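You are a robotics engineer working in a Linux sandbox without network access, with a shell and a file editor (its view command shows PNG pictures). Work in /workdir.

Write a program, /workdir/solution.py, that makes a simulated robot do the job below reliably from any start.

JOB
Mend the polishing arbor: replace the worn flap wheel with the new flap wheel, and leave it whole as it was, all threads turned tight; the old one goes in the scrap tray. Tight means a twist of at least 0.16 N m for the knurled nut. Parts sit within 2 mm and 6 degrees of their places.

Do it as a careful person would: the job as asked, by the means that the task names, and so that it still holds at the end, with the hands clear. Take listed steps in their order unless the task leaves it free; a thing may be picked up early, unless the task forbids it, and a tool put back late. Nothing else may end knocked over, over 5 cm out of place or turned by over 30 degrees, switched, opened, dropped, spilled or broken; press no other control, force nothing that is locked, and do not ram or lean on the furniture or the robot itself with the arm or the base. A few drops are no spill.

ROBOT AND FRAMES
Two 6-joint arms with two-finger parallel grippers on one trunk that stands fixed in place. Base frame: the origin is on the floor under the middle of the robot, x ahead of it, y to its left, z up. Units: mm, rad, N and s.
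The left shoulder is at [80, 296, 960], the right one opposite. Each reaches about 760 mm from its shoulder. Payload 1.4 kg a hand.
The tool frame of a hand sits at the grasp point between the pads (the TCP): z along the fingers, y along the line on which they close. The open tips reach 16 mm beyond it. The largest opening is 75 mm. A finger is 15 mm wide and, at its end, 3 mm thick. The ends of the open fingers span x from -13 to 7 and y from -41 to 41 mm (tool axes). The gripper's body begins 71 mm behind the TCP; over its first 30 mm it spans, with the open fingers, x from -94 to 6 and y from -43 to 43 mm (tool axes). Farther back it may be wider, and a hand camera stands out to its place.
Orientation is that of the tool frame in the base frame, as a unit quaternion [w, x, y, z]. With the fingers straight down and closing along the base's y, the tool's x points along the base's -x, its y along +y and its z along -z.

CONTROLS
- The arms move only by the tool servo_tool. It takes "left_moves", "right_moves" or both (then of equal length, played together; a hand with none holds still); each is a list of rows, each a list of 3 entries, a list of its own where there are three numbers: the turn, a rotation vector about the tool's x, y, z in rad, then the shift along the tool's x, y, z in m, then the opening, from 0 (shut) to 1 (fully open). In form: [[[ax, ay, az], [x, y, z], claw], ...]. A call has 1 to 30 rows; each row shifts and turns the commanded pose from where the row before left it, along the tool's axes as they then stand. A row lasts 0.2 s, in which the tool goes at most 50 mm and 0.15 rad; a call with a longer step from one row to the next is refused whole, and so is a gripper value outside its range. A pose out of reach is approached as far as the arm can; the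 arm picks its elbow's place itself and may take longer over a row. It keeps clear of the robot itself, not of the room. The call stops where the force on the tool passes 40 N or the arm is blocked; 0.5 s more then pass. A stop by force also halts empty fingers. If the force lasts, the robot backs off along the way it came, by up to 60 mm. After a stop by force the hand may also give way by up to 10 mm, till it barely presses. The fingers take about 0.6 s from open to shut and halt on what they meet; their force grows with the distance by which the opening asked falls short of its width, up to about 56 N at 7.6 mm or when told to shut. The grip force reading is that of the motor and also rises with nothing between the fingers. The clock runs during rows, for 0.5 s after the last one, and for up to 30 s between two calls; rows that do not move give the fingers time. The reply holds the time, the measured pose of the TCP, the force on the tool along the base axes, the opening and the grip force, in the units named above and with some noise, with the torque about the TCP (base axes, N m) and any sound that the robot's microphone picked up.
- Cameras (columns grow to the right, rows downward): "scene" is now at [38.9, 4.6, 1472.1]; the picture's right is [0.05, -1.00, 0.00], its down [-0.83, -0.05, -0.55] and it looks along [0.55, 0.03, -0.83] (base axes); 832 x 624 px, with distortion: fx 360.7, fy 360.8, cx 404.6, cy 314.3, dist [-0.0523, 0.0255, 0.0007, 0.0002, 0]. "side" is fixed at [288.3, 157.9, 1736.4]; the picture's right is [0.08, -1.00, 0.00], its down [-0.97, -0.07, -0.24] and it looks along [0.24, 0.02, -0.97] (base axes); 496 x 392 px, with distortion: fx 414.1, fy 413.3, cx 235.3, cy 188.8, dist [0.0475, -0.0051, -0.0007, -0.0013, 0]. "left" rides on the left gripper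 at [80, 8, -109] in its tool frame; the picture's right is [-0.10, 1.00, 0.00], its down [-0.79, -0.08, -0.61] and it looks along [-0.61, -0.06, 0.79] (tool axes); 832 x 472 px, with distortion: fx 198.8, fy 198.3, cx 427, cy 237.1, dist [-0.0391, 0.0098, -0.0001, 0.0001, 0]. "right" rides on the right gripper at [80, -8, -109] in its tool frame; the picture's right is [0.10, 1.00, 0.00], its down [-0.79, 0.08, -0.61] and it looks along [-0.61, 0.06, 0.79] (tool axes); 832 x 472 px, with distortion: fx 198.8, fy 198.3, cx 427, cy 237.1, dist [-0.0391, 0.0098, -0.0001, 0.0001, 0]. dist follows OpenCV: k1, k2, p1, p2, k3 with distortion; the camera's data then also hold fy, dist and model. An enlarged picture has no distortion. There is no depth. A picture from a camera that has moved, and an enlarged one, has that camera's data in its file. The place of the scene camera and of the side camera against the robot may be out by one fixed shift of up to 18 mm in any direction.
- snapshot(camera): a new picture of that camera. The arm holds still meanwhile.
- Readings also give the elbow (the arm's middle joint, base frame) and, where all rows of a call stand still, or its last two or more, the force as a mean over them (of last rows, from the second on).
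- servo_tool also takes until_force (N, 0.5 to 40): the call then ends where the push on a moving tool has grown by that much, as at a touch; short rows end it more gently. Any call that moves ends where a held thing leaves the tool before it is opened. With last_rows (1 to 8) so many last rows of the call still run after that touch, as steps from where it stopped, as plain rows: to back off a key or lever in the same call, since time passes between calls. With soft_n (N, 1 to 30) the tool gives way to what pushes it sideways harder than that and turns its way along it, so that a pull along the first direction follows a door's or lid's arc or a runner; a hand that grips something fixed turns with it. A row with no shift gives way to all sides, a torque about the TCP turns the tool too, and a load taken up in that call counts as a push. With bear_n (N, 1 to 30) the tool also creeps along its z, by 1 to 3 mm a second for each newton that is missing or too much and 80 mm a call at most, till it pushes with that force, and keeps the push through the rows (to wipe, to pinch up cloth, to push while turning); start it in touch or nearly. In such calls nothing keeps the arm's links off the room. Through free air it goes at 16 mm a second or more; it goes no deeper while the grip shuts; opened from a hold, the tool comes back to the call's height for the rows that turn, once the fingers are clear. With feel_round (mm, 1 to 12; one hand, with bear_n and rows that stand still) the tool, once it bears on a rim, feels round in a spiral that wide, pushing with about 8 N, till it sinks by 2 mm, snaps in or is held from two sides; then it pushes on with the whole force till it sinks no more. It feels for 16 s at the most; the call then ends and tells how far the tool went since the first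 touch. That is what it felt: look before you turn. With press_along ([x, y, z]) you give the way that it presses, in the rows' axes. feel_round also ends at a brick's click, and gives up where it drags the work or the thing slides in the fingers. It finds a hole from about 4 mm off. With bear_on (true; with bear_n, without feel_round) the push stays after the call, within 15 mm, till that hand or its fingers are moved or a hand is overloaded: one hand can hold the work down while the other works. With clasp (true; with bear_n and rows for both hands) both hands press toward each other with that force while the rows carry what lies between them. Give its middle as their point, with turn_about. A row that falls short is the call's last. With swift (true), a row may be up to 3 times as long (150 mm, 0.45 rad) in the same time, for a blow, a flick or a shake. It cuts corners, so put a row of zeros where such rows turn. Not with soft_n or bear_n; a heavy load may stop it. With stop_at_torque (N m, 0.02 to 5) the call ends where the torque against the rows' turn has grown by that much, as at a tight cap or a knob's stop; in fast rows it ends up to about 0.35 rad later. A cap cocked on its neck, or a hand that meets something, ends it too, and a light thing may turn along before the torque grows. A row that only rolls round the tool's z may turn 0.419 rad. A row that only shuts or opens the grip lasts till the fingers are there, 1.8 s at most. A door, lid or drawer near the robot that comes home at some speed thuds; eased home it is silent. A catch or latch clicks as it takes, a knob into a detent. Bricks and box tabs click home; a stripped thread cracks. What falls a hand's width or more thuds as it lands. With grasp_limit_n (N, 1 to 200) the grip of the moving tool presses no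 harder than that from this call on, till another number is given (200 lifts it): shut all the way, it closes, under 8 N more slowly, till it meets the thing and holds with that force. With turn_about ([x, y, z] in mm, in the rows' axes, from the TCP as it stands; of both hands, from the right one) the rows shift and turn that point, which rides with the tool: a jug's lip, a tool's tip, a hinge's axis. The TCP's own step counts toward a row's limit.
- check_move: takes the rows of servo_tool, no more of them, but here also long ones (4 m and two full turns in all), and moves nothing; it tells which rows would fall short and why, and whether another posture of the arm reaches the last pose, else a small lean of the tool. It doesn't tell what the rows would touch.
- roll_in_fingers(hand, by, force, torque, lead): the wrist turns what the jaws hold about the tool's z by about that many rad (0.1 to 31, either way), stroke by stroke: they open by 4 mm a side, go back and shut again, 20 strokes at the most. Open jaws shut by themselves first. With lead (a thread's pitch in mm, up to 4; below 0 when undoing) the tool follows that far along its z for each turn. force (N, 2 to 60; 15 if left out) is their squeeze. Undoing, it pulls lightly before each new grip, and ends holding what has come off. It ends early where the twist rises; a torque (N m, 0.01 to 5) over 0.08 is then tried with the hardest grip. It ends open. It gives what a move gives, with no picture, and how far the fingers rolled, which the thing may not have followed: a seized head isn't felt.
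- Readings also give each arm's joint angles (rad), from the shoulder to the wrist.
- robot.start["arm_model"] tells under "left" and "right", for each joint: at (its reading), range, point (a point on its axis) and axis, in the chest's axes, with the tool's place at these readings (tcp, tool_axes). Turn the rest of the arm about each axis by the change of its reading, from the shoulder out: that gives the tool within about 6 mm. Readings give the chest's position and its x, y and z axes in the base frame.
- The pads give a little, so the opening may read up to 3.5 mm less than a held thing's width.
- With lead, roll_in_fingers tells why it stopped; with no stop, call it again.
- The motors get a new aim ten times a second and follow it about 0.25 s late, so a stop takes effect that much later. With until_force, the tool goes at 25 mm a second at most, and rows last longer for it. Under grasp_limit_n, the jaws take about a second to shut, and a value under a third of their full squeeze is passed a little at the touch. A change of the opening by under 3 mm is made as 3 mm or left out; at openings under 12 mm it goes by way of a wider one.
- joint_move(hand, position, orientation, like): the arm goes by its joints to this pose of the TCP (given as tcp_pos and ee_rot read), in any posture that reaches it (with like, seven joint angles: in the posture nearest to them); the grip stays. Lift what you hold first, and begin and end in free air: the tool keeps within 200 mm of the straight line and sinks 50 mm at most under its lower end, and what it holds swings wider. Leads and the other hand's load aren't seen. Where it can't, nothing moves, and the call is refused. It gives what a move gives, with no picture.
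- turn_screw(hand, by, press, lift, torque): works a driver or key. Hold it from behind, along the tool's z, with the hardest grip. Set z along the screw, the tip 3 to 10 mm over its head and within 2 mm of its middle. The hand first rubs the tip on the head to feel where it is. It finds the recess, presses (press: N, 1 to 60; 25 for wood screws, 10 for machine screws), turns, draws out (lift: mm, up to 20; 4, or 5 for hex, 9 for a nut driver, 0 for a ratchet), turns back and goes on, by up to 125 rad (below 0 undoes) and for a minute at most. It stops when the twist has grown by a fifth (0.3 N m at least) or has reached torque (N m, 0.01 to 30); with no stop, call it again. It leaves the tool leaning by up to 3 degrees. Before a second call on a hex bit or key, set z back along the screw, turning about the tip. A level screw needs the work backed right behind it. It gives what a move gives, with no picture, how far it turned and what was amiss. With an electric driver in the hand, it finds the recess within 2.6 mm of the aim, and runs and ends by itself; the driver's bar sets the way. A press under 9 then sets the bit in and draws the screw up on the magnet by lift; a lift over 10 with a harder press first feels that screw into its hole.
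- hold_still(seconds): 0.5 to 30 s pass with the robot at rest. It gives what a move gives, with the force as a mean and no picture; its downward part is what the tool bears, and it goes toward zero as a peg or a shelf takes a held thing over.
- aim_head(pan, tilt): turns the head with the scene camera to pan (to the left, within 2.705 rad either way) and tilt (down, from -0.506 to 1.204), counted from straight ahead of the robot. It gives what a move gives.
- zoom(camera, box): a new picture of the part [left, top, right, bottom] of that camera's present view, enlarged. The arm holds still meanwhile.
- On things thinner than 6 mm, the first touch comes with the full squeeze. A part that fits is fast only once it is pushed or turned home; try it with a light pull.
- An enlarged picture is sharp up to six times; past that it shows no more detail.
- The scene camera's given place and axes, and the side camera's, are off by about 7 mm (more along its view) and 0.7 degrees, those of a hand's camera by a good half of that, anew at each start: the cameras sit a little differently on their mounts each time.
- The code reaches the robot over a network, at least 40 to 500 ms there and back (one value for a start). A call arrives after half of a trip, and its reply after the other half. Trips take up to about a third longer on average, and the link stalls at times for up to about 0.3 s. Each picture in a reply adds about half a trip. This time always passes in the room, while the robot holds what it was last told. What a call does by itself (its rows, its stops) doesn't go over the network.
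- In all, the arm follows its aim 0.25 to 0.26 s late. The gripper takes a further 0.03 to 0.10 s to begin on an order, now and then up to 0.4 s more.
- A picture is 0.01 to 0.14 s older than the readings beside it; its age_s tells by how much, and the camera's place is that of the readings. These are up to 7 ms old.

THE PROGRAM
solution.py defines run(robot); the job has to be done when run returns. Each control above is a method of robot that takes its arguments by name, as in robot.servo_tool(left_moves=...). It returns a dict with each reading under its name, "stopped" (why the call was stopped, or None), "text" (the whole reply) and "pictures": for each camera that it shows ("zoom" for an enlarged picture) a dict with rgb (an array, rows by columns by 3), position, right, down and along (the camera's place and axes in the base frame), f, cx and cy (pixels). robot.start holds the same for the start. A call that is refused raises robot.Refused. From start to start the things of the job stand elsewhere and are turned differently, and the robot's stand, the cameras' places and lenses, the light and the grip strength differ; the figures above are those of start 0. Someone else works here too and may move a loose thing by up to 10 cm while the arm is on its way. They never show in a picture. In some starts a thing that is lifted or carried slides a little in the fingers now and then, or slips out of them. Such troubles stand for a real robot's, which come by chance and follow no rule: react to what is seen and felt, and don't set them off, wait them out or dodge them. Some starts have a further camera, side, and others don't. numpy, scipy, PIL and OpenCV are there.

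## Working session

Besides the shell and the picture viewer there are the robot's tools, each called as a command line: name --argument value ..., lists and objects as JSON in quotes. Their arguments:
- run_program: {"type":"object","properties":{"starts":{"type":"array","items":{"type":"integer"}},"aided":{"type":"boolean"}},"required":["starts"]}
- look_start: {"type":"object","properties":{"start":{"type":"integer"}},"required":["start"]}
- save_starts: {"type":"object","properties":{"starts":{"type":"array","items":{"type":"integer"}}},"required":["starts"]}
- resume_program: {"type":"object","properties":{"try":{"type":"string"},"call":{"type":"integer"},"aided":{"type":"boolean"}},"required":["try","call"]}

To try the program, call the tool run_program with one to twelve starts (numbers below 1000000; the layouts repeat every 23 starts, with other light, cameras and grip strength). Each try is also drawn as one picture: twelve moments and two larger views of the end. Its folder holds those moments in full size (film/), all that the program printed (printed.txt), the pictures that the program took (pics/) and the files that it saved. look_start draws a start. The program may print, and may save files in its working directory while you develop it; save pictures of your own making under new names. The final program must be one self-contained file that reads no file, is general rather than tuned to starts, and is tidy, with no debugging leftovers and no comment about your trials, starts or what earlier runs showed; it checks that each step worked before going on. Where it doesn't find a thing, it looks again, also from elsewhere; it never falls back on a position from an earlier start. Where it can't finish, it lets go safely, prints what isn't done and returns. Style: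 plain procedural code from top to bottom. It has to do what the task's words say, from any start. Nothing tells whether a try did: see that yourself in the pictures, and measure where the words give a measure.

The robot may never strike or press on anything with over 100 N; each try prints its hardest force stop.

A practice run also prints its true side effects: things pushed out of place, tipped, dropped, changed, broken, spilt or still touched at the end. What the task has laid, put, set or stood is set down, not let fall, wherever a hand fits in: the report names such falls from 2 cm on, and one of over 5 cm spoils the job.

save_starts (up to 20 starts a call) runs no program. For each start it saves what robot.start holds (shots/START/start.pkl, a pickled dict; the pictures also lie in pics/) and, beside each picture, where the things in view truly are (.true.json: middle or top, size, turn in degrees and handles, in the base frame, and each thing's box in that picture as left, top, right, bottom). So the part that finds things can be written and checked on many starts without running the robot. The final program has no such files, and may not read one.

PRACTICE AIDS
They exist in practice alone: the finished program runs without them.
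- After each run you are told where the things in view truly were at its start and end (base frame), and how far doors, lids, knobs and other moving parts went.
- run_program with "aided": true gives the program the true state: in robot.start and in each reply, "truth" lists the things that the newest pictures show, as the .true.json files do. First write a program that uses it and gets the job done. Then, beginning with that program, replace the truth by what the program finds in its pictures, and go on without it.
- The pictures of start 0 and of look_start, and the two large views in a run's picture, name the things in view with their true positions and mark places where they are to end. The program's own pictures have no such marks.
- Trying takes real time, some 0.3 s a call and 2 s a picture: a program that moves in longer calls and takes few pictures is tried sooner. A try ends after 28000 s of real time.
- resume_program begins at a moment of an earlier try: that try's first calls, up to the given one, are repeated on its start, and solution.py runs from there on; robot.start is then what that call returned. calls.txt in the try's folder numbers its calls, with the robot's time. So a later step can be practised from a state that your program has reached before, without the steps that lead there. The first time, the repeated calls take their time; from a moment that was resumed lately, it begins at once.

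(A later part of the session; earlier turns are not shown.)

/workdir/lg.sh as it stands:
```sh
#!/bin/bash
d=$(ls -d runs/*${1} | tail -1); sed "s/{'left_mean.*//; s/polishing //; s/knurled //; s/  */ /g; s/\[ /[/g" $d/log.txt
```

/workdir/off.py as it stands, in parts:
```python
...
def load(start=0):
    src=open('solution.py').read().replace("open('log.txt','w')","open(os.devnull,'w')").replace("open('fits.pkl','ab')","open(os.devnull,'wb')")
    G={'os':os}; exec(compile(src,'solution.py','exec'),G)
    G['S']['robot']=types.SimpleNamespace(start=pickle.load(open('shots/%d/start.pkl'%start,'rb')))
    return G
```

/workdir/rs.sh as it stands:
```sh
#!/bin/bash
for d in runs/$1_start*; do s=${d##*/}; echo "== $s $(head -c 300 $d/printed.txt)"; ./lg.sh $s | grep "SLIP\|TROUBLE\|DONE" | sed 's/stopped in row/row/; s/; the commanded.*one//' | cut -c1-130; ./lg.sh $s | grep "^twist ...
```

```bash
cd /workdir; ./rs.sh 038; for d in runs/038_start*; do s=${d##*/}; ./lg.sh $s | grep "^fingers" | awk -v s=$s 'BEGIN{printf "%s",substr(s,10)} {printf " %s%s",substr($2,1,1),$NF} END{print ""}'; done
```

```text
== 038_start226 
DONE t 936.6
0.12 0.23 0.15 0.25 0.31 0.32 dragged 0.385
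== 038_start234 
DONE t 857.6
0.0 0.09 0.14 0.3 0.28 0.3 dragged 0.209
== 038_start235 
DONE t 901.6
-0.01 0.12 0.18 0.24 0.24 0.28 dragged 0.318
== 038_start236 
SLIP nut row 4 (left hand): the held thing left the tool t 642.9
DONE t 995.5
0.01 0.02 -0.01 0.28 0.26 0.23 dragged 0.35
== 038_start237 
DONE t 911.6
0.05 0.21 0.25 0.25 0.25 0.28 dragged 0.472
== 038_start238 
SLIP worn wheel a thing is not where it was t 432.0
DONE t 1034.2
0.03 -0.02 0.19 0.21 0.27 0.28 dragged 0.454
== 038_start239 
SLIP new wheel a thing is not where it was t 444.7
DONE t 986.8
0.13 0.19 0.1 0.31 0.33 0.29 dragged 0.378
== 038_start240 
DONE t 873.6
0.04 0.25 0.2 0.29 0.24 0.24 dragged 0.482
== 038_start241 
SLIP nut row 10 (left hand): the held thing left the tool t 293.7
DONE t 861.4
0.19 0.32 0.19 0.23 0.27 0.34 dragged 0.598
== 038_start242 
SLIP nut a thing is not where it was t 574.6
DONE t 897.7
0.16 0.22 0.14 0.25 0.24 0.35 dragged 0.476
== 038_start243 
SLIP new wheel a thing is not where it was t 478.7
DONE t 1015.1
0.05 0.12 0.21 0.2 0.29 0.3 dragged 0.318
== 038_start244 
DONE t 844.1
0.12 0.17 0.16 0.31 0.25 0.3 dragged 0.412
226 l0.681 l0.792 l0.889 r0.944
234 l0.694 l0.694 l0.972 r0.819
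235 l0.958 r0.931
236 l0.875 r0.944
237 l0.958 r0.972
238 l0.833 l0.944 r0.75 r0.917
239 l0.903 r0.833
240 l0.958 r0.833
241 l0.958 r0.819
242 l0.681 l0.583 l0.625 l0.681 l0.681 l0.611 l0.653 l0.681 l0.694 l0.583 l0.625 l0.681 l0.681 l0.583 l0.625 l0.681 l0.694 l0.597 l0.681 l0.694 l0.583 l0.694 l0.583 l0.736 l0.708 l0.681
243 l0.958 r0.944
244 l0.889 r0.597
```

```bash
cd /workdir && mkdir -p bak38 && cp head.py vis.py models.py arm.py eyes.py scene.py job.py bak38/ && python3 mkfinal.py && cp final.py solution.py && python3 -m py_compile solution.py && grep -n "open(\|pickle\|print(\|truth" solution.py; grep -n "#" solution.py | grep -v "# -----" | cut -c1-140
```

```text
1592 lines
1592:        print('Stopped: %s. Not done: %s.' % (trouble, ', '.join('%s to the %s' % step for step in steps)))
19:S = {}      # the robot, its hands and what is known of the things; see run
36:# Weights on the logarithms of red, green and blue; each is higher inside an outline than outside.
234:TABLE = 740.0                           # height of the table's top
235:SHAFT = 127.0                           # height of the shaft's tip over the arbor's foot
236:THREAD = 9.0                            # how far the nut runs on its thread
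237:TIGHT = 0.25                            # N m beyond the wrist's friction
238:TRAY = np.array([75.0, 65.0, 35.0])     # half its length, half its width, its height
239:RED = (-.8, .82, .42)                   # the tray's tone
241:# A thing is its hulls (profiles of radius and height), the rings on its top and its marks.  A mark is a radius,
242:# a height and the tone there against the table's: brightness, red over green, yellow over blue, as logarithms.
243:# A part also has its seat on the arbor, the height of the fingertips over its foot in a grip, and the share
244:# of its outline that a good fit finds (crisp).
279:JOINTS = [0, 1, 3, 4, 5, 6]                         # which of the angles read belong to joints that move
280:PLAY = np.array([4.5, 14, 12, 8, 5, 5]) * 1e-3      # how far friction lets each joint trail its aim
281:STIFFNESS = np.array([80, 80, 80, 10, 10, 10.0])    # N m / rad
483:# The outline of an open finger near its tip, as the hand's camera sees it (tool frame).
673:    # With its axis mirrored in the line of sight, a part has the same contour.
772:# Balls (x, y, z, radius in the tool frame) that cover the open fingers, the gripper's body and the camera.
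779:BACKWARD = -0.62    # the least tilt at which the gripper's body clears the table
780:FORWARD = 0.87      # the greatest tilt at which the camera does
783:BODY_FRONT = 264.0  # the least x at which the robot's body leaves room for a wrist
1029:        # A part that something covers is looked for again when its turn comes.
1121:            # They have met the wider part below, so they reach lower than their picture showed.
1466:    # A part that has not moved, and yet could not be taken, may lean on something.
1570:             on=['worn wheel', 'fleece wheel', 'flange', 'nut'],    # what is on the arbor, from below
1571:             lying={}, tipped={},                                   # the places of loose parts; axes of those that lean
1572:             arbor=np.zeros(3), tray=None,                          # their places, once seen
1573:             threaded=True, rise=0.0,                               # the nut, and its height over its seat
1574:             friction=[0.06],                                       # torques that the wrist read on a loose nut
1575:             offset=np.zeros(3), skew=np.eye(3),                    # errors of the head's camera and of the left hand
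1576:             side=0)                                                # swing of the approach, varied after a failure
```

run_program --starts '[245,246,247,248,249,250,251,252,253,254,255,256]'

```text
start 245: the program ran to its end; ended at 843 s after 484 calls; force stops 0; side effects: none; picture: runs/039_start245/film.png
truly, at the start (base frame, mm): polishing arbor middle [449.0, 169.0, 804.0], turned -161.0 degrees; new flap wheel middle [555.0, 316.0, 755.0], turned 120.0 degrees; fleece wheel middle [449.0, 169.0, 832.0], turned -161.0 degrees; arbor flange middle [449.0, 169.0, 847.0], turned -161.0 degrees; knurled nut middle [449.0, 169.0, 861.0], turned -161.0 degrees; worn flap wheel middle [449.0, 169.0, 807.0], turned -161.0 degrees; scrap tray top [535.0, -210.0, 744.0], turned -90.0 degrees; polishing compound bar middle [475.0, 480.0, 750.0], turned -79.0 degrees; scrap tray middle [535.0, -210.0, 757.0], turned -90.0 degrees
truly, at the end (base frame, mm): polishing arbor middle [450.0, 170.0, 804.0], turned -162.0 degrees; new flap wheel middle [450.0, 170.0, 807.0], turned 99.0 degrees; fleece wheel middle [450.0, 170.0, 832.0], turned -162.0 degrees; arbor flange middle [450.0, 170.0, 847.0], turned -162.0 degrees; knurled nut middle [450.0, 170.0, 861.0], turned -39.0 degrees; worn flap wheel middle [543.0, -211.0, 759.0], turned 173.0 degrees; scrap tray top [535.0, -210.0, 744.0], turned -90.0 degrees; polishing compound bar middle [475.0, 480.0, 750.0], turned -79.0 degrees

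start 246: the program ran to its end; ended at 1060 s after 516 calls; force stops 0; side effects: none; picture: runs/039_start246/film.png
truly, at the start (base frame, mm): polishing arbor middle [427.0, 203.0, 804.0], turned -51.0 degrees; new flap wheel middle [357.0, 375.0, 755.0], turned -53.0 degrees; fleece wheel middle [427.0, 203.0, 832.0], turned -51.0 degrees; arbor flange middle [427.0, 203.0, 847.0], turned -51.0 degrees; knurled nut middle [427.0, 203.0, 861.0], turned -51.0 degrees; worn flap wheel middle [427.0, 203.0, 807.0], turned -51.0 degrees; scrap tray top [435.0, -160.0, 744.0], turned -90.0 degrees; small flap wheel middle [455.0, -310.0, 750.0], turned -103.0 degrees; scrap tray middle [435.0, -160.0, 757.0], turned -90.0 degrees; polishing compound bar middle [375.0, 530.0, 750.0], turned -79.0 degrees; leaflet middle [656.0, 252.0, 873.0], turned -84.0 degrees; felt pad middle [485.0, -720.0, 746.0], turned -90.0 degrees
truly, at the end (base frame, mm): polishing arbor middle [429.0, 203.0, 804.0], turned -51.0 degrees; new flap wheel middle [429.0, 202.0, 807.0], turned -82.0 degrees; fleece wheel middle [429.0, 203.0, 832.0], turned -43.0 degrees; arbor flange middle [429.0, 203.0, 847.0], turned -51.0 degrees; knurled nut middle [429.0, 203.0, 861.0], turned 76.0 degrees; worn flap wheel middle [445.0, -160.0, 759.0], turned -151.0 degrees; scrap tray top [435.0, -160.0, 744.0], turned -90.0 degrees; polishing compound bar middle [375.0, 530.0, 750.0], turned -79.0 degrees; small flap wheel middle [455.0, -310.0, 750.0], turned -103.0 degrees

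start 247: the program ran to its end; ended at 955 s after 497 calls; force stops 0; side effects: none; picture: runs/039_start247/film.png
truly, at the start (base frame, mm): polishing arbor middle [496.0, 192.0, 804.0], turned -54.0 degrees; new flap wheel middle [387.0, 276.0, 755.0], turned -43.0 degrees; fleece wheel middle [496.0, 192.0, 832.0], turned -54.0 degrees; arbor flange middle [496.0, 192.0, 847.0], turned -54.0 degrees; knurled nut middle [496.0, 192.0, 861.0], turned -54.0 degrees; worn flap wheel middle [496.0, 192.0, 807.0], turned -54.0 degrees; scrap tray top [435.0, -260.0, 744.0], turned -90.0 degrees; polishing compound bar middle [375.0, 430.0, 750.0], turned -79.0 degrees; scrap tray middle [435.0, -260.0, 757.0], turned -90.0 degrees; leaflet middle [704.0, 168.0, 873.0], turned -82.0 degrees
truly, at the end (base frame, mm): polishing arbor middle [497.0, 192.0, 804.0], turned -54.0 degrees; new flap wheel middle [497.0, 192.0, 807.0], turned -53.0 degrees; fleece wheel middle [497.0, 192.0, 832.0], turned -53.0 degrees; arbor flange middle [497.0, 192.0, 847.0], turned -53.0 degrees; knurled nut middle [497.0, 192.0, 861.0], turned 69.0 degrees; worn flap wheel middle [444.0, -259.0, 759.0], turned -93.0 degrees; scrap tray top [435.0, -260.0, 744.0], turned -90.0 degrees; polishing compound bar middle [375.0, 430.0, 750.0], turned -79.0 degrees; small flap wheel middle [455.0, -410.0, 750.0], turned -103.0 degrees; scrap tray middle [435.0, -260.0, 757.0], turned -90.0 degrees

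start 248: the program ran to its end; ended at 975 s after 555 calls; force stops 0; side effects: none; picture: runs/039_start248/film.png
truly, at the start (base frame, mm): polishing arbor middle [393.0, 178.0, 804.0], turned -91.0 degrees; new flap wheel middle [454.0, 401.0, 755.0], turned 26.0 degrees; fleece wheel middle [393.0, 178.0, 832.0], turned -91.0 degrees; arbor flange middle [393.0, 178.0, 847.0], turned -91.0 degrees; knurled nut middle [393.0, 178.0, 861.0], turned -91.0 degrees; worn flap wheel middle [393.0, 178.0, 807.0], turned -91.0 degrees; scrap tray top [398.0, 18.0, 744.0], turned 24.0 degrees; scrap tray middle [398.0, 18.0, 757.0], turned 24.0 degrees; polishing compound bar middle [375.0, 480.0, 750.0], turned -79.0 degrees
truly, at the end (base frame, mm): polishing arbor middle [393.0, 179.0, 804.0], turned -92.0 degrees; new flap wheel middle [394.0, 179.0, 807.0], turned -21.0 degrees; fleece wheel middle [394.0, 179.0, 832.0], turned -93.0 degrees; arbor flange middle [394.0, 179.0, 847.0], turned -93.0 degrees; knurled nut middle [393.0, 179.0, 861.0], turned 63.0 degrees; worn flap wheel middle [399.0, 16.0, 759.0], turned -109.0 degrees; scrap tray top [398.0, 18.0, 744.0], turned 24.0 degrees; polishing compound bar middle [375.0, 480.0, 750.0], turned -79.0 degrees; small flap wheel middle [455.0, -360.0, 750.0], turned -103.0 degrees

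start 249: the program ran to its end; ended at 1061 s after 611 calls; force stops 0; side effects: none; picture: runs/039_start249/film.png
truly, at the start (base frame, mm): polishing arbor middle [488.0, 42.0, 804.0], turned -114.0 degrees; new flap wheel middle [460.0, 219.0, 755.0], turned -6.0 degrees; fleece wheel middle [488.0, 42.0, 832.0], turned -114.0 degrees; arbor flange middle [488.0, 42.0, 847.0], turned -114.0 degrees; knurled nut middle [488.0, 42.0, 861.0], turned -114.0 degrees; worn flap wheel middle [488.0, 42.0, 807.0], turned -114.0 degrees; scrap tray top [485.0, -260.0, 744.0], turned -90.0 degrees; scrap tray middle [485.0, -260.0, 757.0], turned -90.0 degrees; polishing compound bar middle [425.0, 430.0, 750.0], turned -79.0 degrees
truly, at the end (base frame, mm): polishing arbor middle [488.0, 44.0, 804.0], turned -115.0 degrees; new flap wheel middle [488.0, 44.0, 807.0], turned -28.0 degrees; fleece wheel middle [488.0, 44.0, 832.0], turned -118.0 degrees; arbor flange middle [488.0, 44.0, 847.0], turned -115.0 degrees; knurled nut middle [488.0, 44.0, 861.0], turned 66.0 degrees; worn flap wheel middle [488.0, -260.0, 759.0], turned -129.0 degrees; scrap tray top [485.0, -260.0, 744.0], turned -90.0 degrees; small flap wheel middle [505.0, -410.0, 750.0], turned -103.0 degrees; polishing compound bar middle [425.0, 430.0, 750.0], turned -79.0 degrees; scrap tray middle [485.0, -260.0, 757.0], turned -90.0 degrees

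start 250: the program ran to its end; ended at 897 s after 510 calls; force stops 0; side effects: none; picture: runs/039_start250/film.png
truly, at the start (base frame, mm): polishing arbor middle [483.0, 41.0, 804.0], turned -60.0 degrees; new flap wheel middle [574.0, 139.0, 755.0], turned 94.0 degrees; fleece wheel middle [483.0, 41.0, 832.0], turned -60.0 degrees; arbor flange middle [483.0, 41.0, 847.0], turned -60.0 degrees; knurled nut middle [483.0, 41.0, 861.0], turned -60.0 degrees; worn flap wheel middle [483.0, 41.0, 807.0], turned -60.0 degrees; scrap tray top [435.0, -310.0, 744.0], turned -90.0 degrees; scrap tray middle [435.0, -310.0, 757.0], turned -90.0 degrees; polishing compound bar middle [375.0, 380.0, 750.0], turned -79.0 degrees; small flap wheel middle [455.0, -460.0, 750.0], turned -103.0 degrees
truly, at the end (base frame, mm): polishing arbor middle [484.0, 42.0, 804.0], turned -61.0 degrees; new flap wheel middle [484.0, 41.0, 807.0], turned 80.0 degrees; fleece wheel middle [484.0, 41.0, 832.0], turned -61.0 degrees; arbor flange middle [484.0, 41.0, 847.0], turned -61.0 degrees; knurled nut middle [484.0, 42.0, 861.0], turned 51.0 degrees; worn flap wheel middle [430.0, -309.0, 759.0], turned -165.0 degrees; scrap tray top [435.0, -310.0, 744.0], turned -90.0 degrees; polishing compound bar middle [375.0, 380.0, 750.0], turned -79.0 degrees; small flap wheel middle [455.0, -460.0, 750.0], turned -103.0 degrees; scrap tray middle [435.0, -310.0, 757.0], turned -90.0 degrees

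start 251: the program ran to its end; ended at 1158 s after 602 calls; force stops 0; side effects: none; picture: runs/039_start251/film.png
truly, at the start (base frame, mm): polishing arbor middle [503.0, 47.0, 804.0], turned -36.0 degrees; new flap wheel middle [597.0, 277.0, 755.0], turned 174.0 degrees; fleece wheel middle [503.0, 47.0, 832.0], turned -36.0 degrees; arbor flange middle [503.0, 47.0, 847.0], turned -36.0 degrees; knurled nut middle [503.0, 47.0, 861.0], turned -36.0 degrees; worn flap wheel middle [503.0, 47.0, 807.0], turned -36.0 degrees; scrap tray top [535.0, -310.0, 744.0], turned -90.0 degrees; polishing compound bar middle [475.0, 380.0, 750.0], turned -79.0 degrees; scrap tray middle [535.0, -310.0, 757.0], turned -90.0 degrees
truly, at the end (base frame, mm): polishing arbor middle [503.0, 48.0, 804.0], turned -37.0 degrees; new flap wheel middle [504.0, 48.0, 807.0], turned 156.0 degrees; fleece wheel middle [503.0, 48.0, 832.0], turned -21.0 degrees; arbor flange middle [503.0, 48.0, 847.0], turned -36.0 degrees; knurled nut middle [503.0, 48.0, 861.0], turned -165.0 degrees; worn flap wheel middle [540.0, -309.0, 759.0], turned -116.0 degrees; scrap tray top [535.0, -310.0, 744.0], turned -90.0 degrees; polishing compound bar middle [475.0, 380.0, 750.0], turned -79.0 degrees; small flap wheel middle [555.0, -460.0, 750.0], turned -103.0 degrees

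start 252: the program ran to its end; ended at 847 s after 489 calls; force stops 0; side effects: none; picture: runs/039_start252/film.png
truly, at the start (base frame, mm): polishing arbor middle [405.0, 185.0, 804.0], turned -53.0 degrees; new flap wheel middle [515.0, -71.0, 755.0], turned -69.0 degrees; fleece wheel middle [405.0, 185.0, 832.0], turned -53.0 degrees; arbor flange middle [405.0, 185.0, 847.0], turned -53.0 degrees; knurled nut middle [405.0, 185.0, 861.0], turned -53.0 degrees; worn flap wheel middle [405.0, 185.0, 807.0], turned -53.0 degrees; scrap tray top [435.0, -360.0, 744.0], turned -90.0 degrees; polishing compound bar middle [375.0, 330.0, 750.0], turned -79.0 degrees; scrap tray middle [435.0, -360.0, 757.0], turned -90.0 degrees
truly, at the end (base frame, mm): polishing arbor middle [406.0, 185.0, 804.0], turned -56.0 degrees; new flap wheel middle [407.0, 185.0, 807.0], turned -44.0 degrees; fleece wheel middle [406.0, 185.0, 832.0], turned -57.0 degrees; arbor flange middle [406.0, 185.0, 847.0], turned -57.0 degrees; knurled nut middle [406.0, 185.0, 861.0], turned 68.0 degrees; worn flap wheel middle [435.0, -364.0, 759.0], turned -156.0 degrees; scrap tray top [435.0, -360.0, 744.0], turned -90.0 degrees; polishing compound bar middle [375.0, 330.0, 750.0], turned -79.0 degrees; scrap tray middle [435.0, -360.0, 757.0], turned -90.0 degrees; small flap wheel middle [455.0, -510.0, 750.0], turned -103.0 degrees

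start 253: the program ran to its end; ended at 870 s after 473 calls; force stops 0; side effects: none; picture: runs/039_start253/film.png
truly, at the start (base frame, mm): polishing arbor middle [451.0, 165.0, 804.0], turned -92.0 degrees; new flap wheel middle [591.0, 58.0, 755.0], turned 146.0 degrees; fleece wheel middle [451.0, 165.0, 832.0], turned -92.0 degrees; arbor flange middle [451.0, 165.0, 847.0], turned -92.0 degrees; knurled nut middle [451.0, 165.0, 861.0], turned -92.0 degrees; worn flap wheel middle [451.0, 165.0, 807.0], turned -92.0 degrees; scrap tray top [535.0, -110.0, 744.0], turned -90.0 degrees; polishing compound bar middle [475.0, 580.0, 750.0], turned -79.0 degrees; scrap tray middle [535.0, -110.0, 757.0], turned -90.0 degrees; small flap wheel middle [555.0, -260.0, 750.0], turned -103.0 degrees
truly, at the end (base frame, mm): polishing arbor middle [452.0, 166.0, 804.0], turned -93.0 degrees; new flap wheel middle [452.0, 166.0, 807.0], turned 141.0 degrees; fleece wheel middle [452.0, 166.0, 832.0], turned -93.0 degrees; arbor flange middle [452.0, 166.0, 847.0], turned -93.0 degrees; knurled nut middle [452.0, 166.0, 861.0], turned 45.0 degrees; worn flap wheel middle [541.0, -111.0, 759.0], turned -133.0 degrees; scrap tray top [535.0, -110.0, 744.0], turned -90.0 degrees; polishing compound bar middle [475.0, 580.0, 750.0], turned -79.0 degrees

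start 254: the program ran to its end; ended at 950 s after 484 calls; force stops 0; side effects: none; picture: runs/039_start254/film.png
truly, at the start (base frame, mm): polishing arbor middle [423.0, 26.0, 804.0], turned -60.0 degrees; new flap wheel middle [448.0, 157.0, 755.0], turned -41.0 degrees; fleece wheel middle [423.0, 26.0, 832.0], turned -60.0 degrees; arbor flange middle [423.0, 26.0, 847.0], turned -60.0 degrees; knurled nut middle [423.0, 26.0, 861.0], turned -60.0 degrees; worn flap wheel middle [423.0, 26.0, 807.0], turned -60.0 degrees; scrap tray top [598.0, -124.0, 744.0], turned -45.0 degrees; scrap tray middle [598.0, -124.0, 757.0], turned -45.0 degrees; leaflet middle [575.0, 290.0, 873.0], turned -41.0 degrees
truly, at the end (base frame, mm): polishing arbor middle [422.0, 27.0, 804.0], turned -60.0 degrees; new flap wheel middle [422.0, 26.0, 807.0], turned -59.0 degrees; fleece wheel middle [422.0, 27.0, 832.0], turned -68.0 degrees; arbor flange middle [422.0, 27.0, 847.0], turned -68.0 degrees; knurled nut middle [422.0, 27.0, 861.0], turned 50.0 degrees; worn flap wheel middle [600.0, -125.0, 759.0], turned -99.0 degrees; scrap tray top [598.0, -124.0, 744.0], turned -45.0 degrees; dust mask middle [315.0, 682.0, 772.0], turned -25.0 degrees; leaflet middle [575.0, 290.0, 873.0], turned -41.0 degrees

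start 255: the program ran to its end; ended at 625 s after 305 calls; force stops 0; side effects: arbor flaps worn is still touched; picture: runs/039_start255/film.png
truly, at the start (base frame, mm): polishing arbor middle [527.0, 174.0, 804.0], turned -69.0 degrees; new flap wheel middle [409.0, 75.0, 755.0], turned 91.0 degrees; fleece wheel middle [527.0, 174.0, 832.0], turned -69.0 degrees; arbor flange middle [527.0, 174.0, 847.0], turned -69.0 degrees; knurled nut middle [527.0, 174.0, 861.0], turned -69.0 degrees; worn flap wheel middle [527.0, 174.0, 807.0], turned -69.0 degrees; scrap tray top [435.0, -210.0, 744.0], turned -90.0 degrees; polishing compound bar middle [375.0, 480.0, 750.0], turned -79.0 degrees; scrap tray middle [435.0, -210.0, 757.0], turned -90.0 degrees; small flap wheel middle [455.0, -360.0, 750.0], turned -103.0 degrees
truly, at the end (base frame, mm): polishing arbor middle [526.0, 174.0, 804.0], turned -67.0 degrees; new flap wheel middle [409.0, 75.0, 755.0], turned 91.0 degrees; fleece wheel middle [394.0, 302.0, 750.0], turned -51.0 degrees; arbor flange middle [391.0, 200.0, 745.0], turned -70.0 degrees; knurled nut middle [504.0, 303.0, 748.0], turned 72.0 degrees; worn flap wheel middle [257.0, 260.0, 785.0], turned -57.0 degrees; scrap tray top [435.0, -210.0, 744.0], turned -90.0 degrees; polishing compound bar middle [375.0, 480.0, 750.0], turned -79.0 degrees; small flap wheel middle [455.0, -360.0, 750.0], turned -103.0 degrees; scrap tray middle [435.0, -210.0, 757.0], turned -90.0 degrees
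Stopped: it found no way there; nothing moved. Not done: worn wheel to the tray, new wheel to the arbor, fleece wheel to the arbor, flange to the arbor, nut to the arbor.

start 256: the program ran to its end; ended at 983 s after 494 calls; force stops 0; side effects: none; picture: runs/039_start256/film.png
truly, at the start (base frame, mm): polishing arbor middle [411.0, 62.0, 804.0], turned -125.0 degrees; new flap wheel middle [550.0, 21.0, 755.0], turned -49.0 degrees; fleece wheel middle [411.0, 62.0, 832.0], turned -125.0 degrees; arbor flange middle [411.0, 62.0, 847.0], turned -125.0 degrees; knurled nut middle [411.0, 62.0, 861.0], turned -125.0 degrees; worn flap wheel middle [411.0, 62.0, 807.0], turned -125.0 degrees; scrap tray top [476.0, -125.0, 744.0], turned -45.0 degrees; scrap tray middle [476.0, -125.0, 757.0], turned -45.0 degrees; small flap wheel middle [138.0, -364.0, 750.0], turned -148.0 degrees
truly, at the end (base frame, mm): polishing arbor middle [412.0, 63.0, 804.0], turned -126.0 degrees; new flap wheel middle [412.0, 63.0, 807.0], turned -32.0 degrees; fleece wheel middle [412.0, 63.0, 832.0], turned -126.0 degrees; arbor flange middle [412.0, 63.0, 847.0], turned -125.0 degrees; knurled nut middle [412.0, 63.0, 861.0], turned -4.0 degrees; worn flap wheel middle [479.0, -122.0, 759.0], turned -155.0 degrees; scrap tray top [476.0, -125.0, 744.0], turned -46.0 degrees; small flap wheel middle [138.0, -364.0, 750.0], turned -148.0 degrees
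```

```bash
cd /workdir; tail -45 runs/039_start255/calls.txt | tr '\n' ';'
```

```text
260 559.2 s servo_tool;261 559.6 s zoom;262 561.6 s servo_tool;263 563.9 s servo_tool;264 568.8 s servo_tool;265 570.0 s joint_move;266 571.3 s aim_head;267 571.7 s snapshot;268 572.5 s zoom;269 573.2 s zoom;270 574.4 s zoom;271 575.4 s zoom;272 576.3 s zoom;273 577.2 s zoom;274 582.9 s servo_tool;275 583.3 s zoom;276 585.2 s servo_tool;277 587.5 s servo_tool;278 592.2 s servo_tool;279 593.4 s joint_move;280 594.8 s aim_head;281 595.1 s snapshot;282 596.0 s zoom;283 596.7 s zoom;284 597.9 s zoom;285 598.8 s zoom;286 599.9 s zoom;287 600.8 s zoom;288 604.2 s servo_tool;289 604.5 s zoom;290 606.7 s servo_tool;291 608.9 s servo_tool;292 610.0 s servo_tool;293 611.7 s servo_tool;294 613.2 s servo_tool;295 613.6 s zoom;296 615.8 s servo_tool;297 616.9 s servo_tool;298 618.0 s servo_tool;299 619.1 s servo_tool;300 620.2 s joint_move;301 621.5 s servo_tool;302 622.6 s servo_tool;303 623.7 s servo_tool;304 624.8 s joint_move;
```

View /workdir/runs/039_start255/film.png

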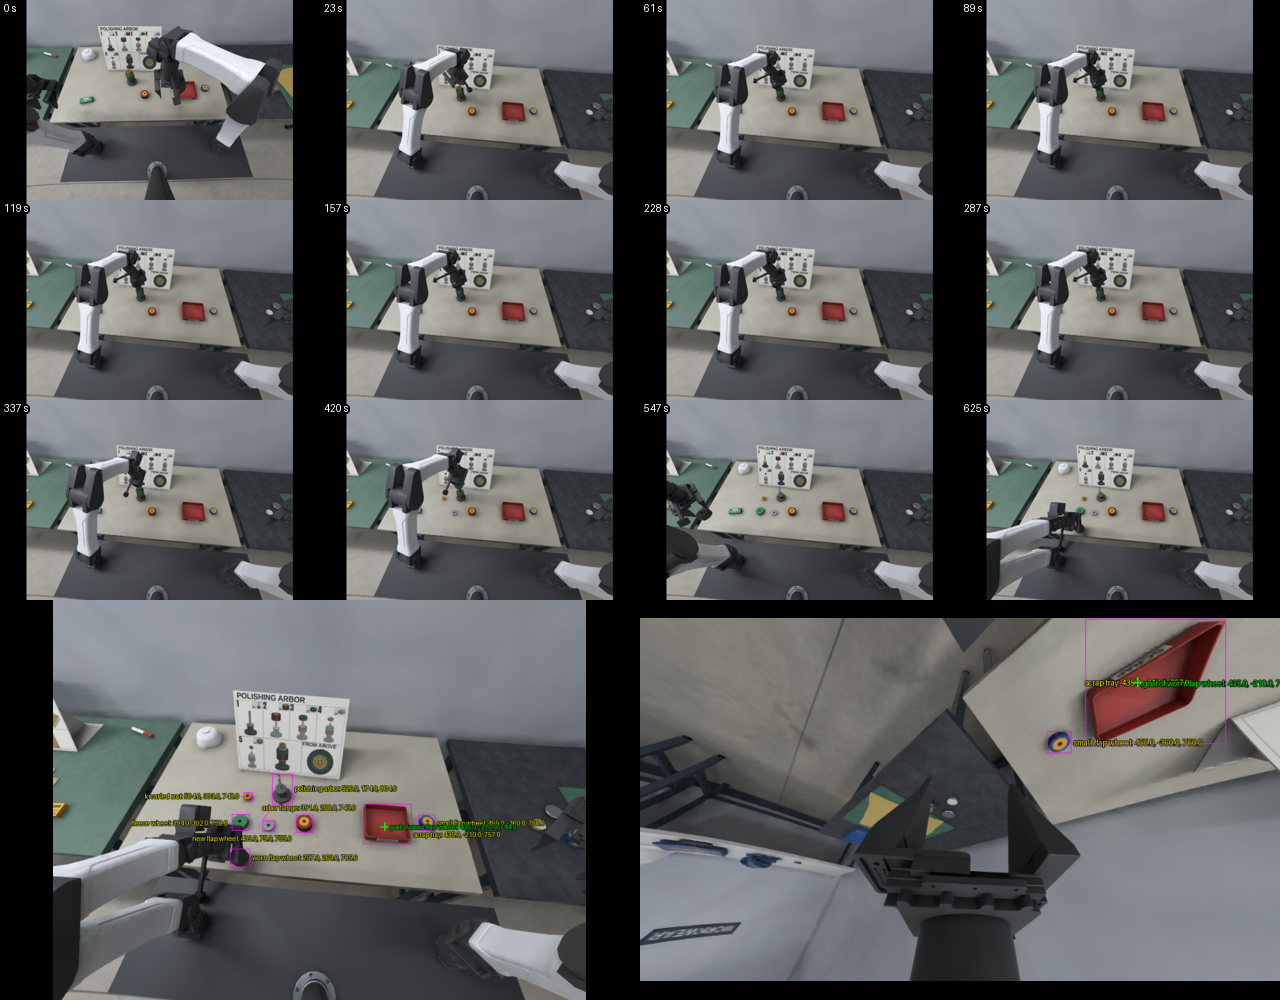

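```bash
cd /workdir && awk '$2>425 && $2<560' runs/039_start255/calls.txt | sed 's/ s servo_tool/m/; s/ s zoom/z/; s/ s / /' | tr '\n' ';'; python3 - <<'E'
import glob,json,cv2,numpy as np
fs=sorted(glob.glob('/workdir/runs/039_start255/pics/*.json'))
sel=[]
for f in fs[-75:]:
    d=json.load(open(f))
    if d['position'][2]<1300 or 'scene' in f: sel.append((f,d['position']))
for f,p in sel: print(f.split('/')[-1][:-5],p,end='; ')
ims=[]
for f,p in sel[-20:]:
    im=cv2.resize(cv2.imread(f[:-4]+'png'),(312,200)); cv2.putText(im,f.split('/')[-1][:3],(5,20),0,0.7,(0,255,255),2); ims.append(im)
cv2.imwrite('/workdir/v/a.png',np.vstack([np.hstack(ims[i:i+4]) for i in range(0,20,4)]))
E
```

```text
184 426.4m;185 427.9m;186 429.2m;187 430.5m;188 432.4m;189 433.6m;190 436.5m;191 436.9z;192 437.5z;193 438.1z;194 441.1m;195 441.5z;196 444.0m;197 447.1m;198 450.2m;199 452.0m;200 452.4z;201 454.2m;202 457.5m;203 457.9z;204 463.3m;205 463.8z;206 466.1m;207 468.4m;208 473.1m;209 474.2 joint_move;210 475.6 aim_head;211 475.9 snapshot;212 476.8z;213 477.5z;214 478.7z;215 479.8z;216 480.8z;217 481.8z;218 487.5m;219 487.9z;220 489.9m;221 492.2m;222 496.9m;223 498.0 joint_move;224 499.3 aim_head;225 499.7 snapshot;226 500.5z;227 501.2z;228 502.5z;229 503.5z;230 504.7z;231 505.5z;232 511.2m;233 511.6z;234 513.6m;235 515.9m;236 520.6m;237 521.7 joint_move;238 523.1 aim_head;239 523.5 snapshot;240 524.3z;241 525.1z;242 526.4z;243 527.4z;244 528.4z;245 529.4z;246 535.1m;247 535.4z;248 537.5m;249 539.8m;250 544.5m;251 545.6 joint_move;252 547.0 aim_head;253 547.4 snapshot;254 548.2z;255 548.9z;256 550.3z;257 551.4z;258 552.5z;259 553.5z;260 559.2m;261 559.6z;159_zoom [377.1, 223.2, 972.6]; 161_zoom [403.0, 213.0, 960.1]; 164_zoom [405.5, 214.6, 946.4]; 168_zoom [405.0, 215.2, 963.0]; 170_zoom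 [371.3, 315.5, 866.8]; 179_zoom [376.8, 219.0, 984.6]; 180_zoom [376.9, 219.0, 984.7]; 181_zoom [376.9, 219.0, 984.7]; 183_zoom [405.2, 213.2, 939.9]; 189_zoom [406.3, 215.8, 926.4]; 193_zoom [404.4, 215.9, 966.0]; 195_zoom [268.8, 242.8, 869.0]; 203_zoom [378.3, 223.4, 985.1]; 204_zoom [378.3, 223.4, 985.1]; 205_zoom [378.4, 223.5, 985.1]; 208_zoom [403.7, 214.4, 931.4]; 215_zoom [404.4, 213.6, 905.7]; 219_zoom [405.4, 213.5, 965.8]; 221_zoom [262.5, 313.5, 867.4]; 229_zoom [377.5, 220.1, 984.4]; 230_zoom [377.5, 220.1, 984.4]; 231_zoom [377.6, 220.0, 984.4]; 233_zoom [407.9, 212.4, 910.9]; 239_zoom [408.2, 214.2, 881.4]; 242_zoom [408.9, 214.4, 971.0]; 244_zoom [297.5, 106.7, 838.5]; 251_scene [37.4, 8.3, 1470.9]; 259_zoom [301.3, 107.5, 819.4]; 265_scene [37.4, 8.3, 1470.9]; 273_zoom [299.2, 107.2, 817.0]; 279_scene [37.4, 8.3, 1470.9]; 287_zoom [299.7, 107.4, 817.7]; 293_scene [37.4, 8.3, 1470.9]; 301_zoom [300.3, 106.1, 818.1]; 307_scene [37.4, 8.3, 1470.9]; 315_zoom [299.8, 104.4, 817.4]; 321_scene [37.4, 8.3, 1470.9]; 329_zoom [141.2, 295.1, 988.8]; 336_zoom [129.1, 302.3, 879.0]; 
```

View /workdir/v/a.png

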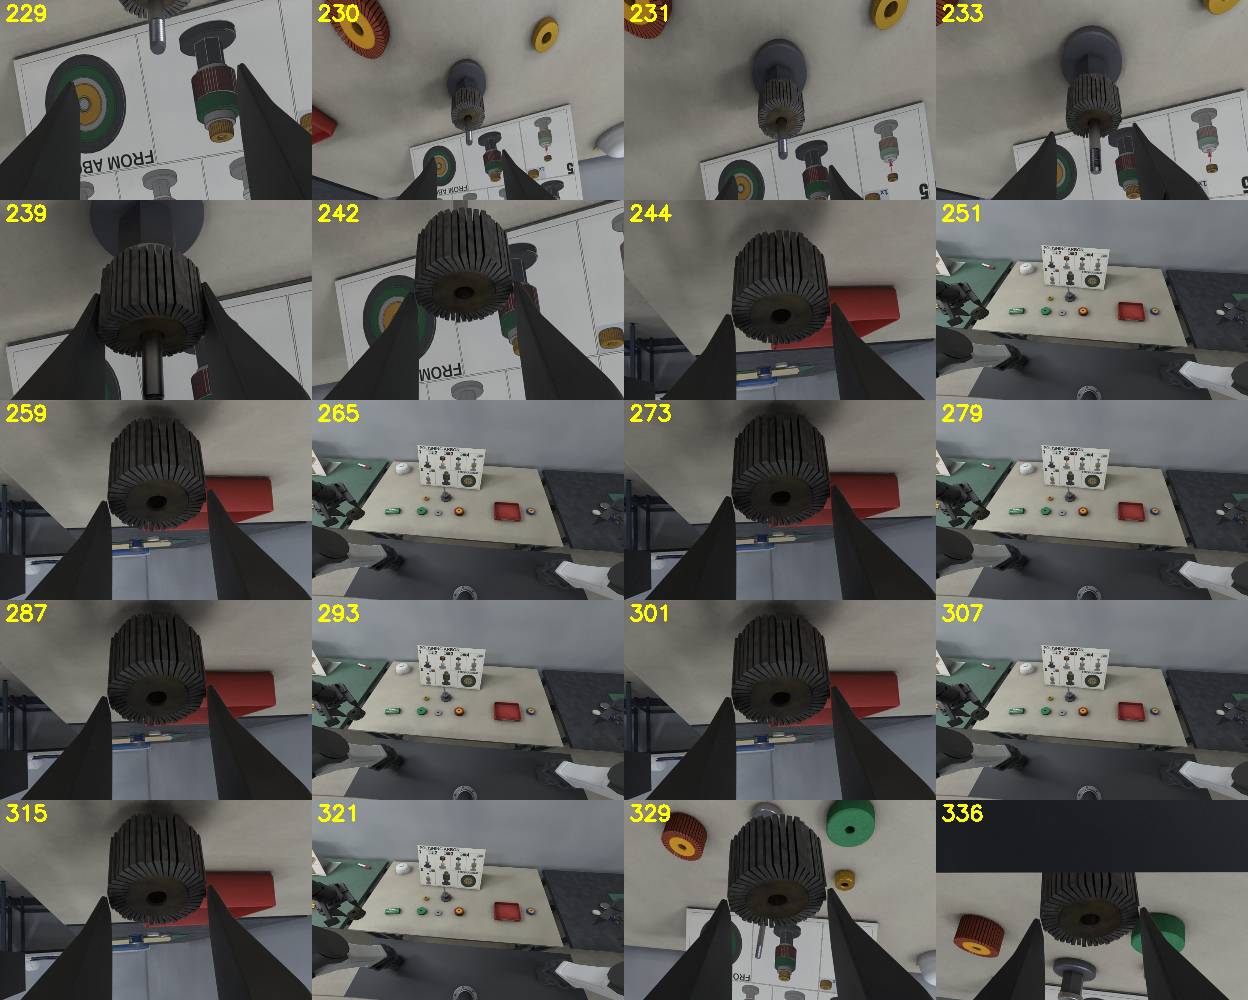

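```bash
cd /workdir && cat > solution.py <<'E'
import numpy as np
from scipy.spatial.transform import Rotation as Rot
def show(r):
    print(r['t'],r['left_tcp_pos'],r['left_ee_rot'],r['left_ft_force'],r['left_joint angles'],r['left_elbow'],r['stopped'],{k:v for k,v in r.items() if not k.startswith(('left','right','chest','head')) and k not in('t','text','pictures','stopped','truth','arm_model')})
def run(robot):
    r=robot.start; show(r)
    w,x,y,z=r['left_ee_rot']; R=Rot.from_quat([x,y,z,w]).as_matrix(); print(R.round(2))
    d=(R.T@[0,0,-0.01]).tolist()
    print(robot.check_move(left_moves=[[[0,0,0],d,0]]*6)['text'][:600])
    for k in range(5):
        r=robot.servo_tool(left_moves=[[[0,0,0],d,0]]); show(r)
    print(r['text'][:900])
E
```

```text
(no output)
```

resume_program --try "039_start255" --call 218

```text
start 255: the program ran to its end; ended at 493 s after 6 calls; force stops 0; side effects: arbor flaps worn is still touched; picture: runs/040_start255/film.png
truly, at the start (base frame, mm): polishing arbor middle [527.0, 174.0, 804.0], turned -69.0 degrees; new flap wheel middle [409.0, 75.0, 755.0], turned 91.0 degrees; fleece wheel middle [527.0, 174.0, 832.0], turned -69.0 degrees; arbor flange middle [527.0, 174.0, 847.0], turned -69.0 degrees; knurled nut middle [527.0, 174.0, 861.0], turned -69.0 degrees; worn flap wheel middle [527.0, 174.0, 807.0], turned -69.0 degrees; scrap tray top [435.0, -210.0, 744.0], turned -90.0 degrees; polishing compound bar middle [375.0, 480.0, 750.0], turned -79.0 degrees; scrap tray middle [435.0, -210.0, 757.0], turned -90.0 degrees; small flap wheel middle [455.0, -360.0, 750.0], turned -103.0 degrees
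truly, at the end (base frame, mm): polishing arbor middle [526.0, 174.0, 804.0], turned -67.0 degrees; new flap wheel middle [409.0, 75.0, 755.0], turned 91.0 degrees; fleece wheel middle [394.0, 302.0, 750.0], turned -51.0 degrees; arbor flange middle [391.0, 200.0, 745.0], turned -70.0 degrees; knurled nut middle [504.0, 303.0, 748.0], turned 72.0 degrees; worn flap wheel middle [362.0, -62.0, 767.0], turned -133.0 degrees; scrap tray top [435.0, -210.0, 744.0], turned -90.0 degrees; scrap tray middle [435.0, -210.0, 757.0], turned -90.0 degrees; small flap wheel middle [455.0, -360.0, 750.0], turned -103.0 degrees; leaflet middle [728.0, 163.0, 873.0], turned -92.0 degrees
487.5 [327.8, -25.1, 814.2] [0.343, 0.552, 0.714, -0.261] [-2.5, 2.4, 0.2] [0.754, 0.4, 0.0, 2.321, -0.391, 1.148, -0.379] [150.1, 215.9, 1203.2] None {}
[[-0.16  0.97  0.2 ]
 [ 0.61  0.25 -0.75]
 [-0.78  0.01 -0.63]]
every row is in reach
488.9 [329.3, -27.0, 804.6] [0.342, 0.553, 0.713, -0.262] [-2.4, 1.8, 1.5] [0.754, 0.44, 0.0, 2.316, -0.424, 1.147, -0.38] [156.0, 209.0, 1199.0] None {}
490.0 [333.2, -32.3, 801.8] [0.356, 0.554, 0.703, -0.267] [-3.1, 2.7, 4.0] [0.754, 0.469, 0.0, 2.316, -0.485, 1.136, -0.384] [160.9, 204.9, 1195.8] None {}
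491.1 [337.1, -38.7, 801.7] [0.371, 0.555, 0.693, -0.271] [-1.8, 3.3, 5.9] [0.756, 0.492, 0.0, 2.316, -0.548, 1.129, -0.384] [165.0, 200.8, 1193.0] None {}
492.2 [342.0, -45.5, 801.5] [0.389, 0.555, 0.681, -0.278] [-3.1, 3.4, 8.1] [0.756, 0.522, 0.0, 2.313, -0.614, 1.119, -0.384] [170.1, 196.0, 1189.1] None {}
493.3 [346.7, -52.3, 801.0] [0.404, 0.555, 0.67, -0.283] [-2.7, 3.1, 10.7] [0.756, 0.553, 0.0, 2.304, -0.675, 1.108, -0.384] [175.2, 191.1, 1185.0] None {}
t: 493.3
left_tcp_pos: [346.7, -52.3, 801.0]
left_ee_rot: [0.404, 0.555, 0.67, -0.283]
left_ft_force: [-2.7, 3.1, 10.7]
left_moment: [0.15, 0.12, 0.05]
left_width: 54.2
left_gripper_force: 56.0
left_joint angles: [0.756, 0.553, 0.0, 2.304, -0.675, 1.108, -0.384]
left_elbow: [175.2, 191.1, 1185.0]
right_tcp_pos: [229.5, -469.4, 1038.2]
right_ee_rot: [0.136, 0.376, 0.915, -0.055]
right_ft_force: [0.3, 0.6, -0.9]
right_moment: [0.02, -0.01, -0.02]
right_width: 75.0
right_gripper_force: 0.0
right_joint angles: [-0.785, -0.199, 0.0, 1.763, 1.283, 1.567, -0.005]
right_elbow: [37.1, -277.0, 1218.9]
left joints allow a turn about the tool's z of: [1.571, -2.443]
chest position: [-0.0, 0.1, 960.2]
chest axes: [[1.0, 0.0, 0.0001], [0.0, 1.0, 0.0], [-0.0001, 0.0, 1.0]]
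head pan, tilt: [0.099, 0.998]
```

```bash
cd /workdir && cp final.py solution.py
```

```text
(no output)
```

```bash
cd /workdir && python3 - <<'E'
import glob,json,numpy as np
C=np.array([[-.1,1,0],[-.79,-.08,-.61],[-.61,-.06,.79]])
for n in '161 164 168 170 189 193 195 215 219 221 233 239 242 244 259 273 329 336'.split():
    d=json.load(open('runs/039_start255/pics/%s_zoom.json'%n)); A=np.array([d['right'],d['down'],d['along']])
    R=A.T@np.linalg.inv(C.T); tcp=np.array(d['position'])-R@[80,8,-109]
    print(n,tcp.round(0),'tilt %.2f'%np.arccos(-R[2,2]/np.linalg.norm(R[:,2])),'roll %.2f'%R[2,1])
E
for d in runs/03[1-8]_start*; do s=${d##*/}; [ -f $d/log.txt ] && ./lg.sh $s | grep "^arbor" | tr -d '[]' | awk -v s=$s '{n++; z+=$4} END{if(n) printf "%.0f\n", z/n-740}'; done | sort -n | uniq -c | awk '{printf "%s:%s ",$2,$1}'; echo;  for d in runs/03[1-8]_start*; do s=${d##*/}; [ -f $d/log.txt ] && ./lg.sh $s | grep "^PUT [a-z]" | sed 's/.*\[//; s/\].*//' | awk '{printf "%.0f\n", ($3-740)/2}'; done | sort -n | uniq -c | awk '{printf "%s:%s ",$2*2,$1}'
```

```text
161 [518. 172. 901.] tilt 0.49 roll -0.02
164 [521. 174. 888.] tilt 0.49 roll -0.02
168 [520. 175. 903.] tilt 0.48 roll -0.02
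170 [492. 306. 805.] tilt 0.47 roll -0.04
189 [521. 174. 868.] tilt 0.49 roll -0.02
193 [518. 175. 905.] tilt 0.47 roll -0.02
195 [381. 197. 808.] tilt 0.47 roll -0.02
215 [520. 173. 847.] tilt 0.49 roll -0.02
219 [520. 173. 906.] tilt 0.48 roll -0.02
221 [384. 306. 808.] tilt 0.48 roll -0.03
233 [522. 171. 851.] tilt 0.48 roll -0.02
239 [522. 173. 821.] tilt 0.47 roll -0.02
242 [522. 174. 909.] tilt 0.46 roll -0.02
244 [323. -25. 823.] tilt 0.83 roll 0.04
259 [328. -25. 813.] tilt 0.89 roll 0.00
273 [326. -26. 811.] tilt 0.90 roll 0.01
329 [264. 263. 941.] tilt 0.59 roll -0.19
336 [252. 268. 832.] tilt 0.60 roll -0.19
-4:4 -3:7 -2:12 -1:4 -0:2 0:1 1:7 2:4 3:4 4:2 5:7 6:3 7:5 9:3 10:1 
-10:1 -6:19 -4:30 -2:29 0:28 0:20 2:25 4:44 6:42 8:19 10:5 12:6 14:2 16:2 
```

```bash
cd /workdir && python3 - <<'E'
import glob,json,cv2,numpy as np
ims=[]
for n in '239 242 244 259'.split():
    d=json.load(open('runs/039_start255/pics/%s_zoom.json'%n)); im=cv2.imread('runs/039_start255/pics/%s_zoom.png'%n); print(n,d['f'],d['cx'],d['cy'],im.shape)
    k=600/d['f']; M=np.array([[k,0,300-k*d['cx']],[0,k,330-k*d['cy']]]); im=cv2.warpAffine(im,M,(600,480)); im=np.uint8(255*(im/255)**0.6)
    cv2.putText(im,n,(5,25),0,0.9,(0,255,255),2); ims.append(im)
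cv2.imwrite('v/a.png',np.vstack([np.hstack(ims[:2]),np.hstack(ims[2:])]))
E
```

```text
239 681.7 412.3 302.1 (474, 832, 3)
242 681.9 416.1 298.6 (474, 832, 3)
244 680.4 430.3 351.5 (474, 832, 3)
259 681.1 430.1 319.8 (474, 832, 3)
```

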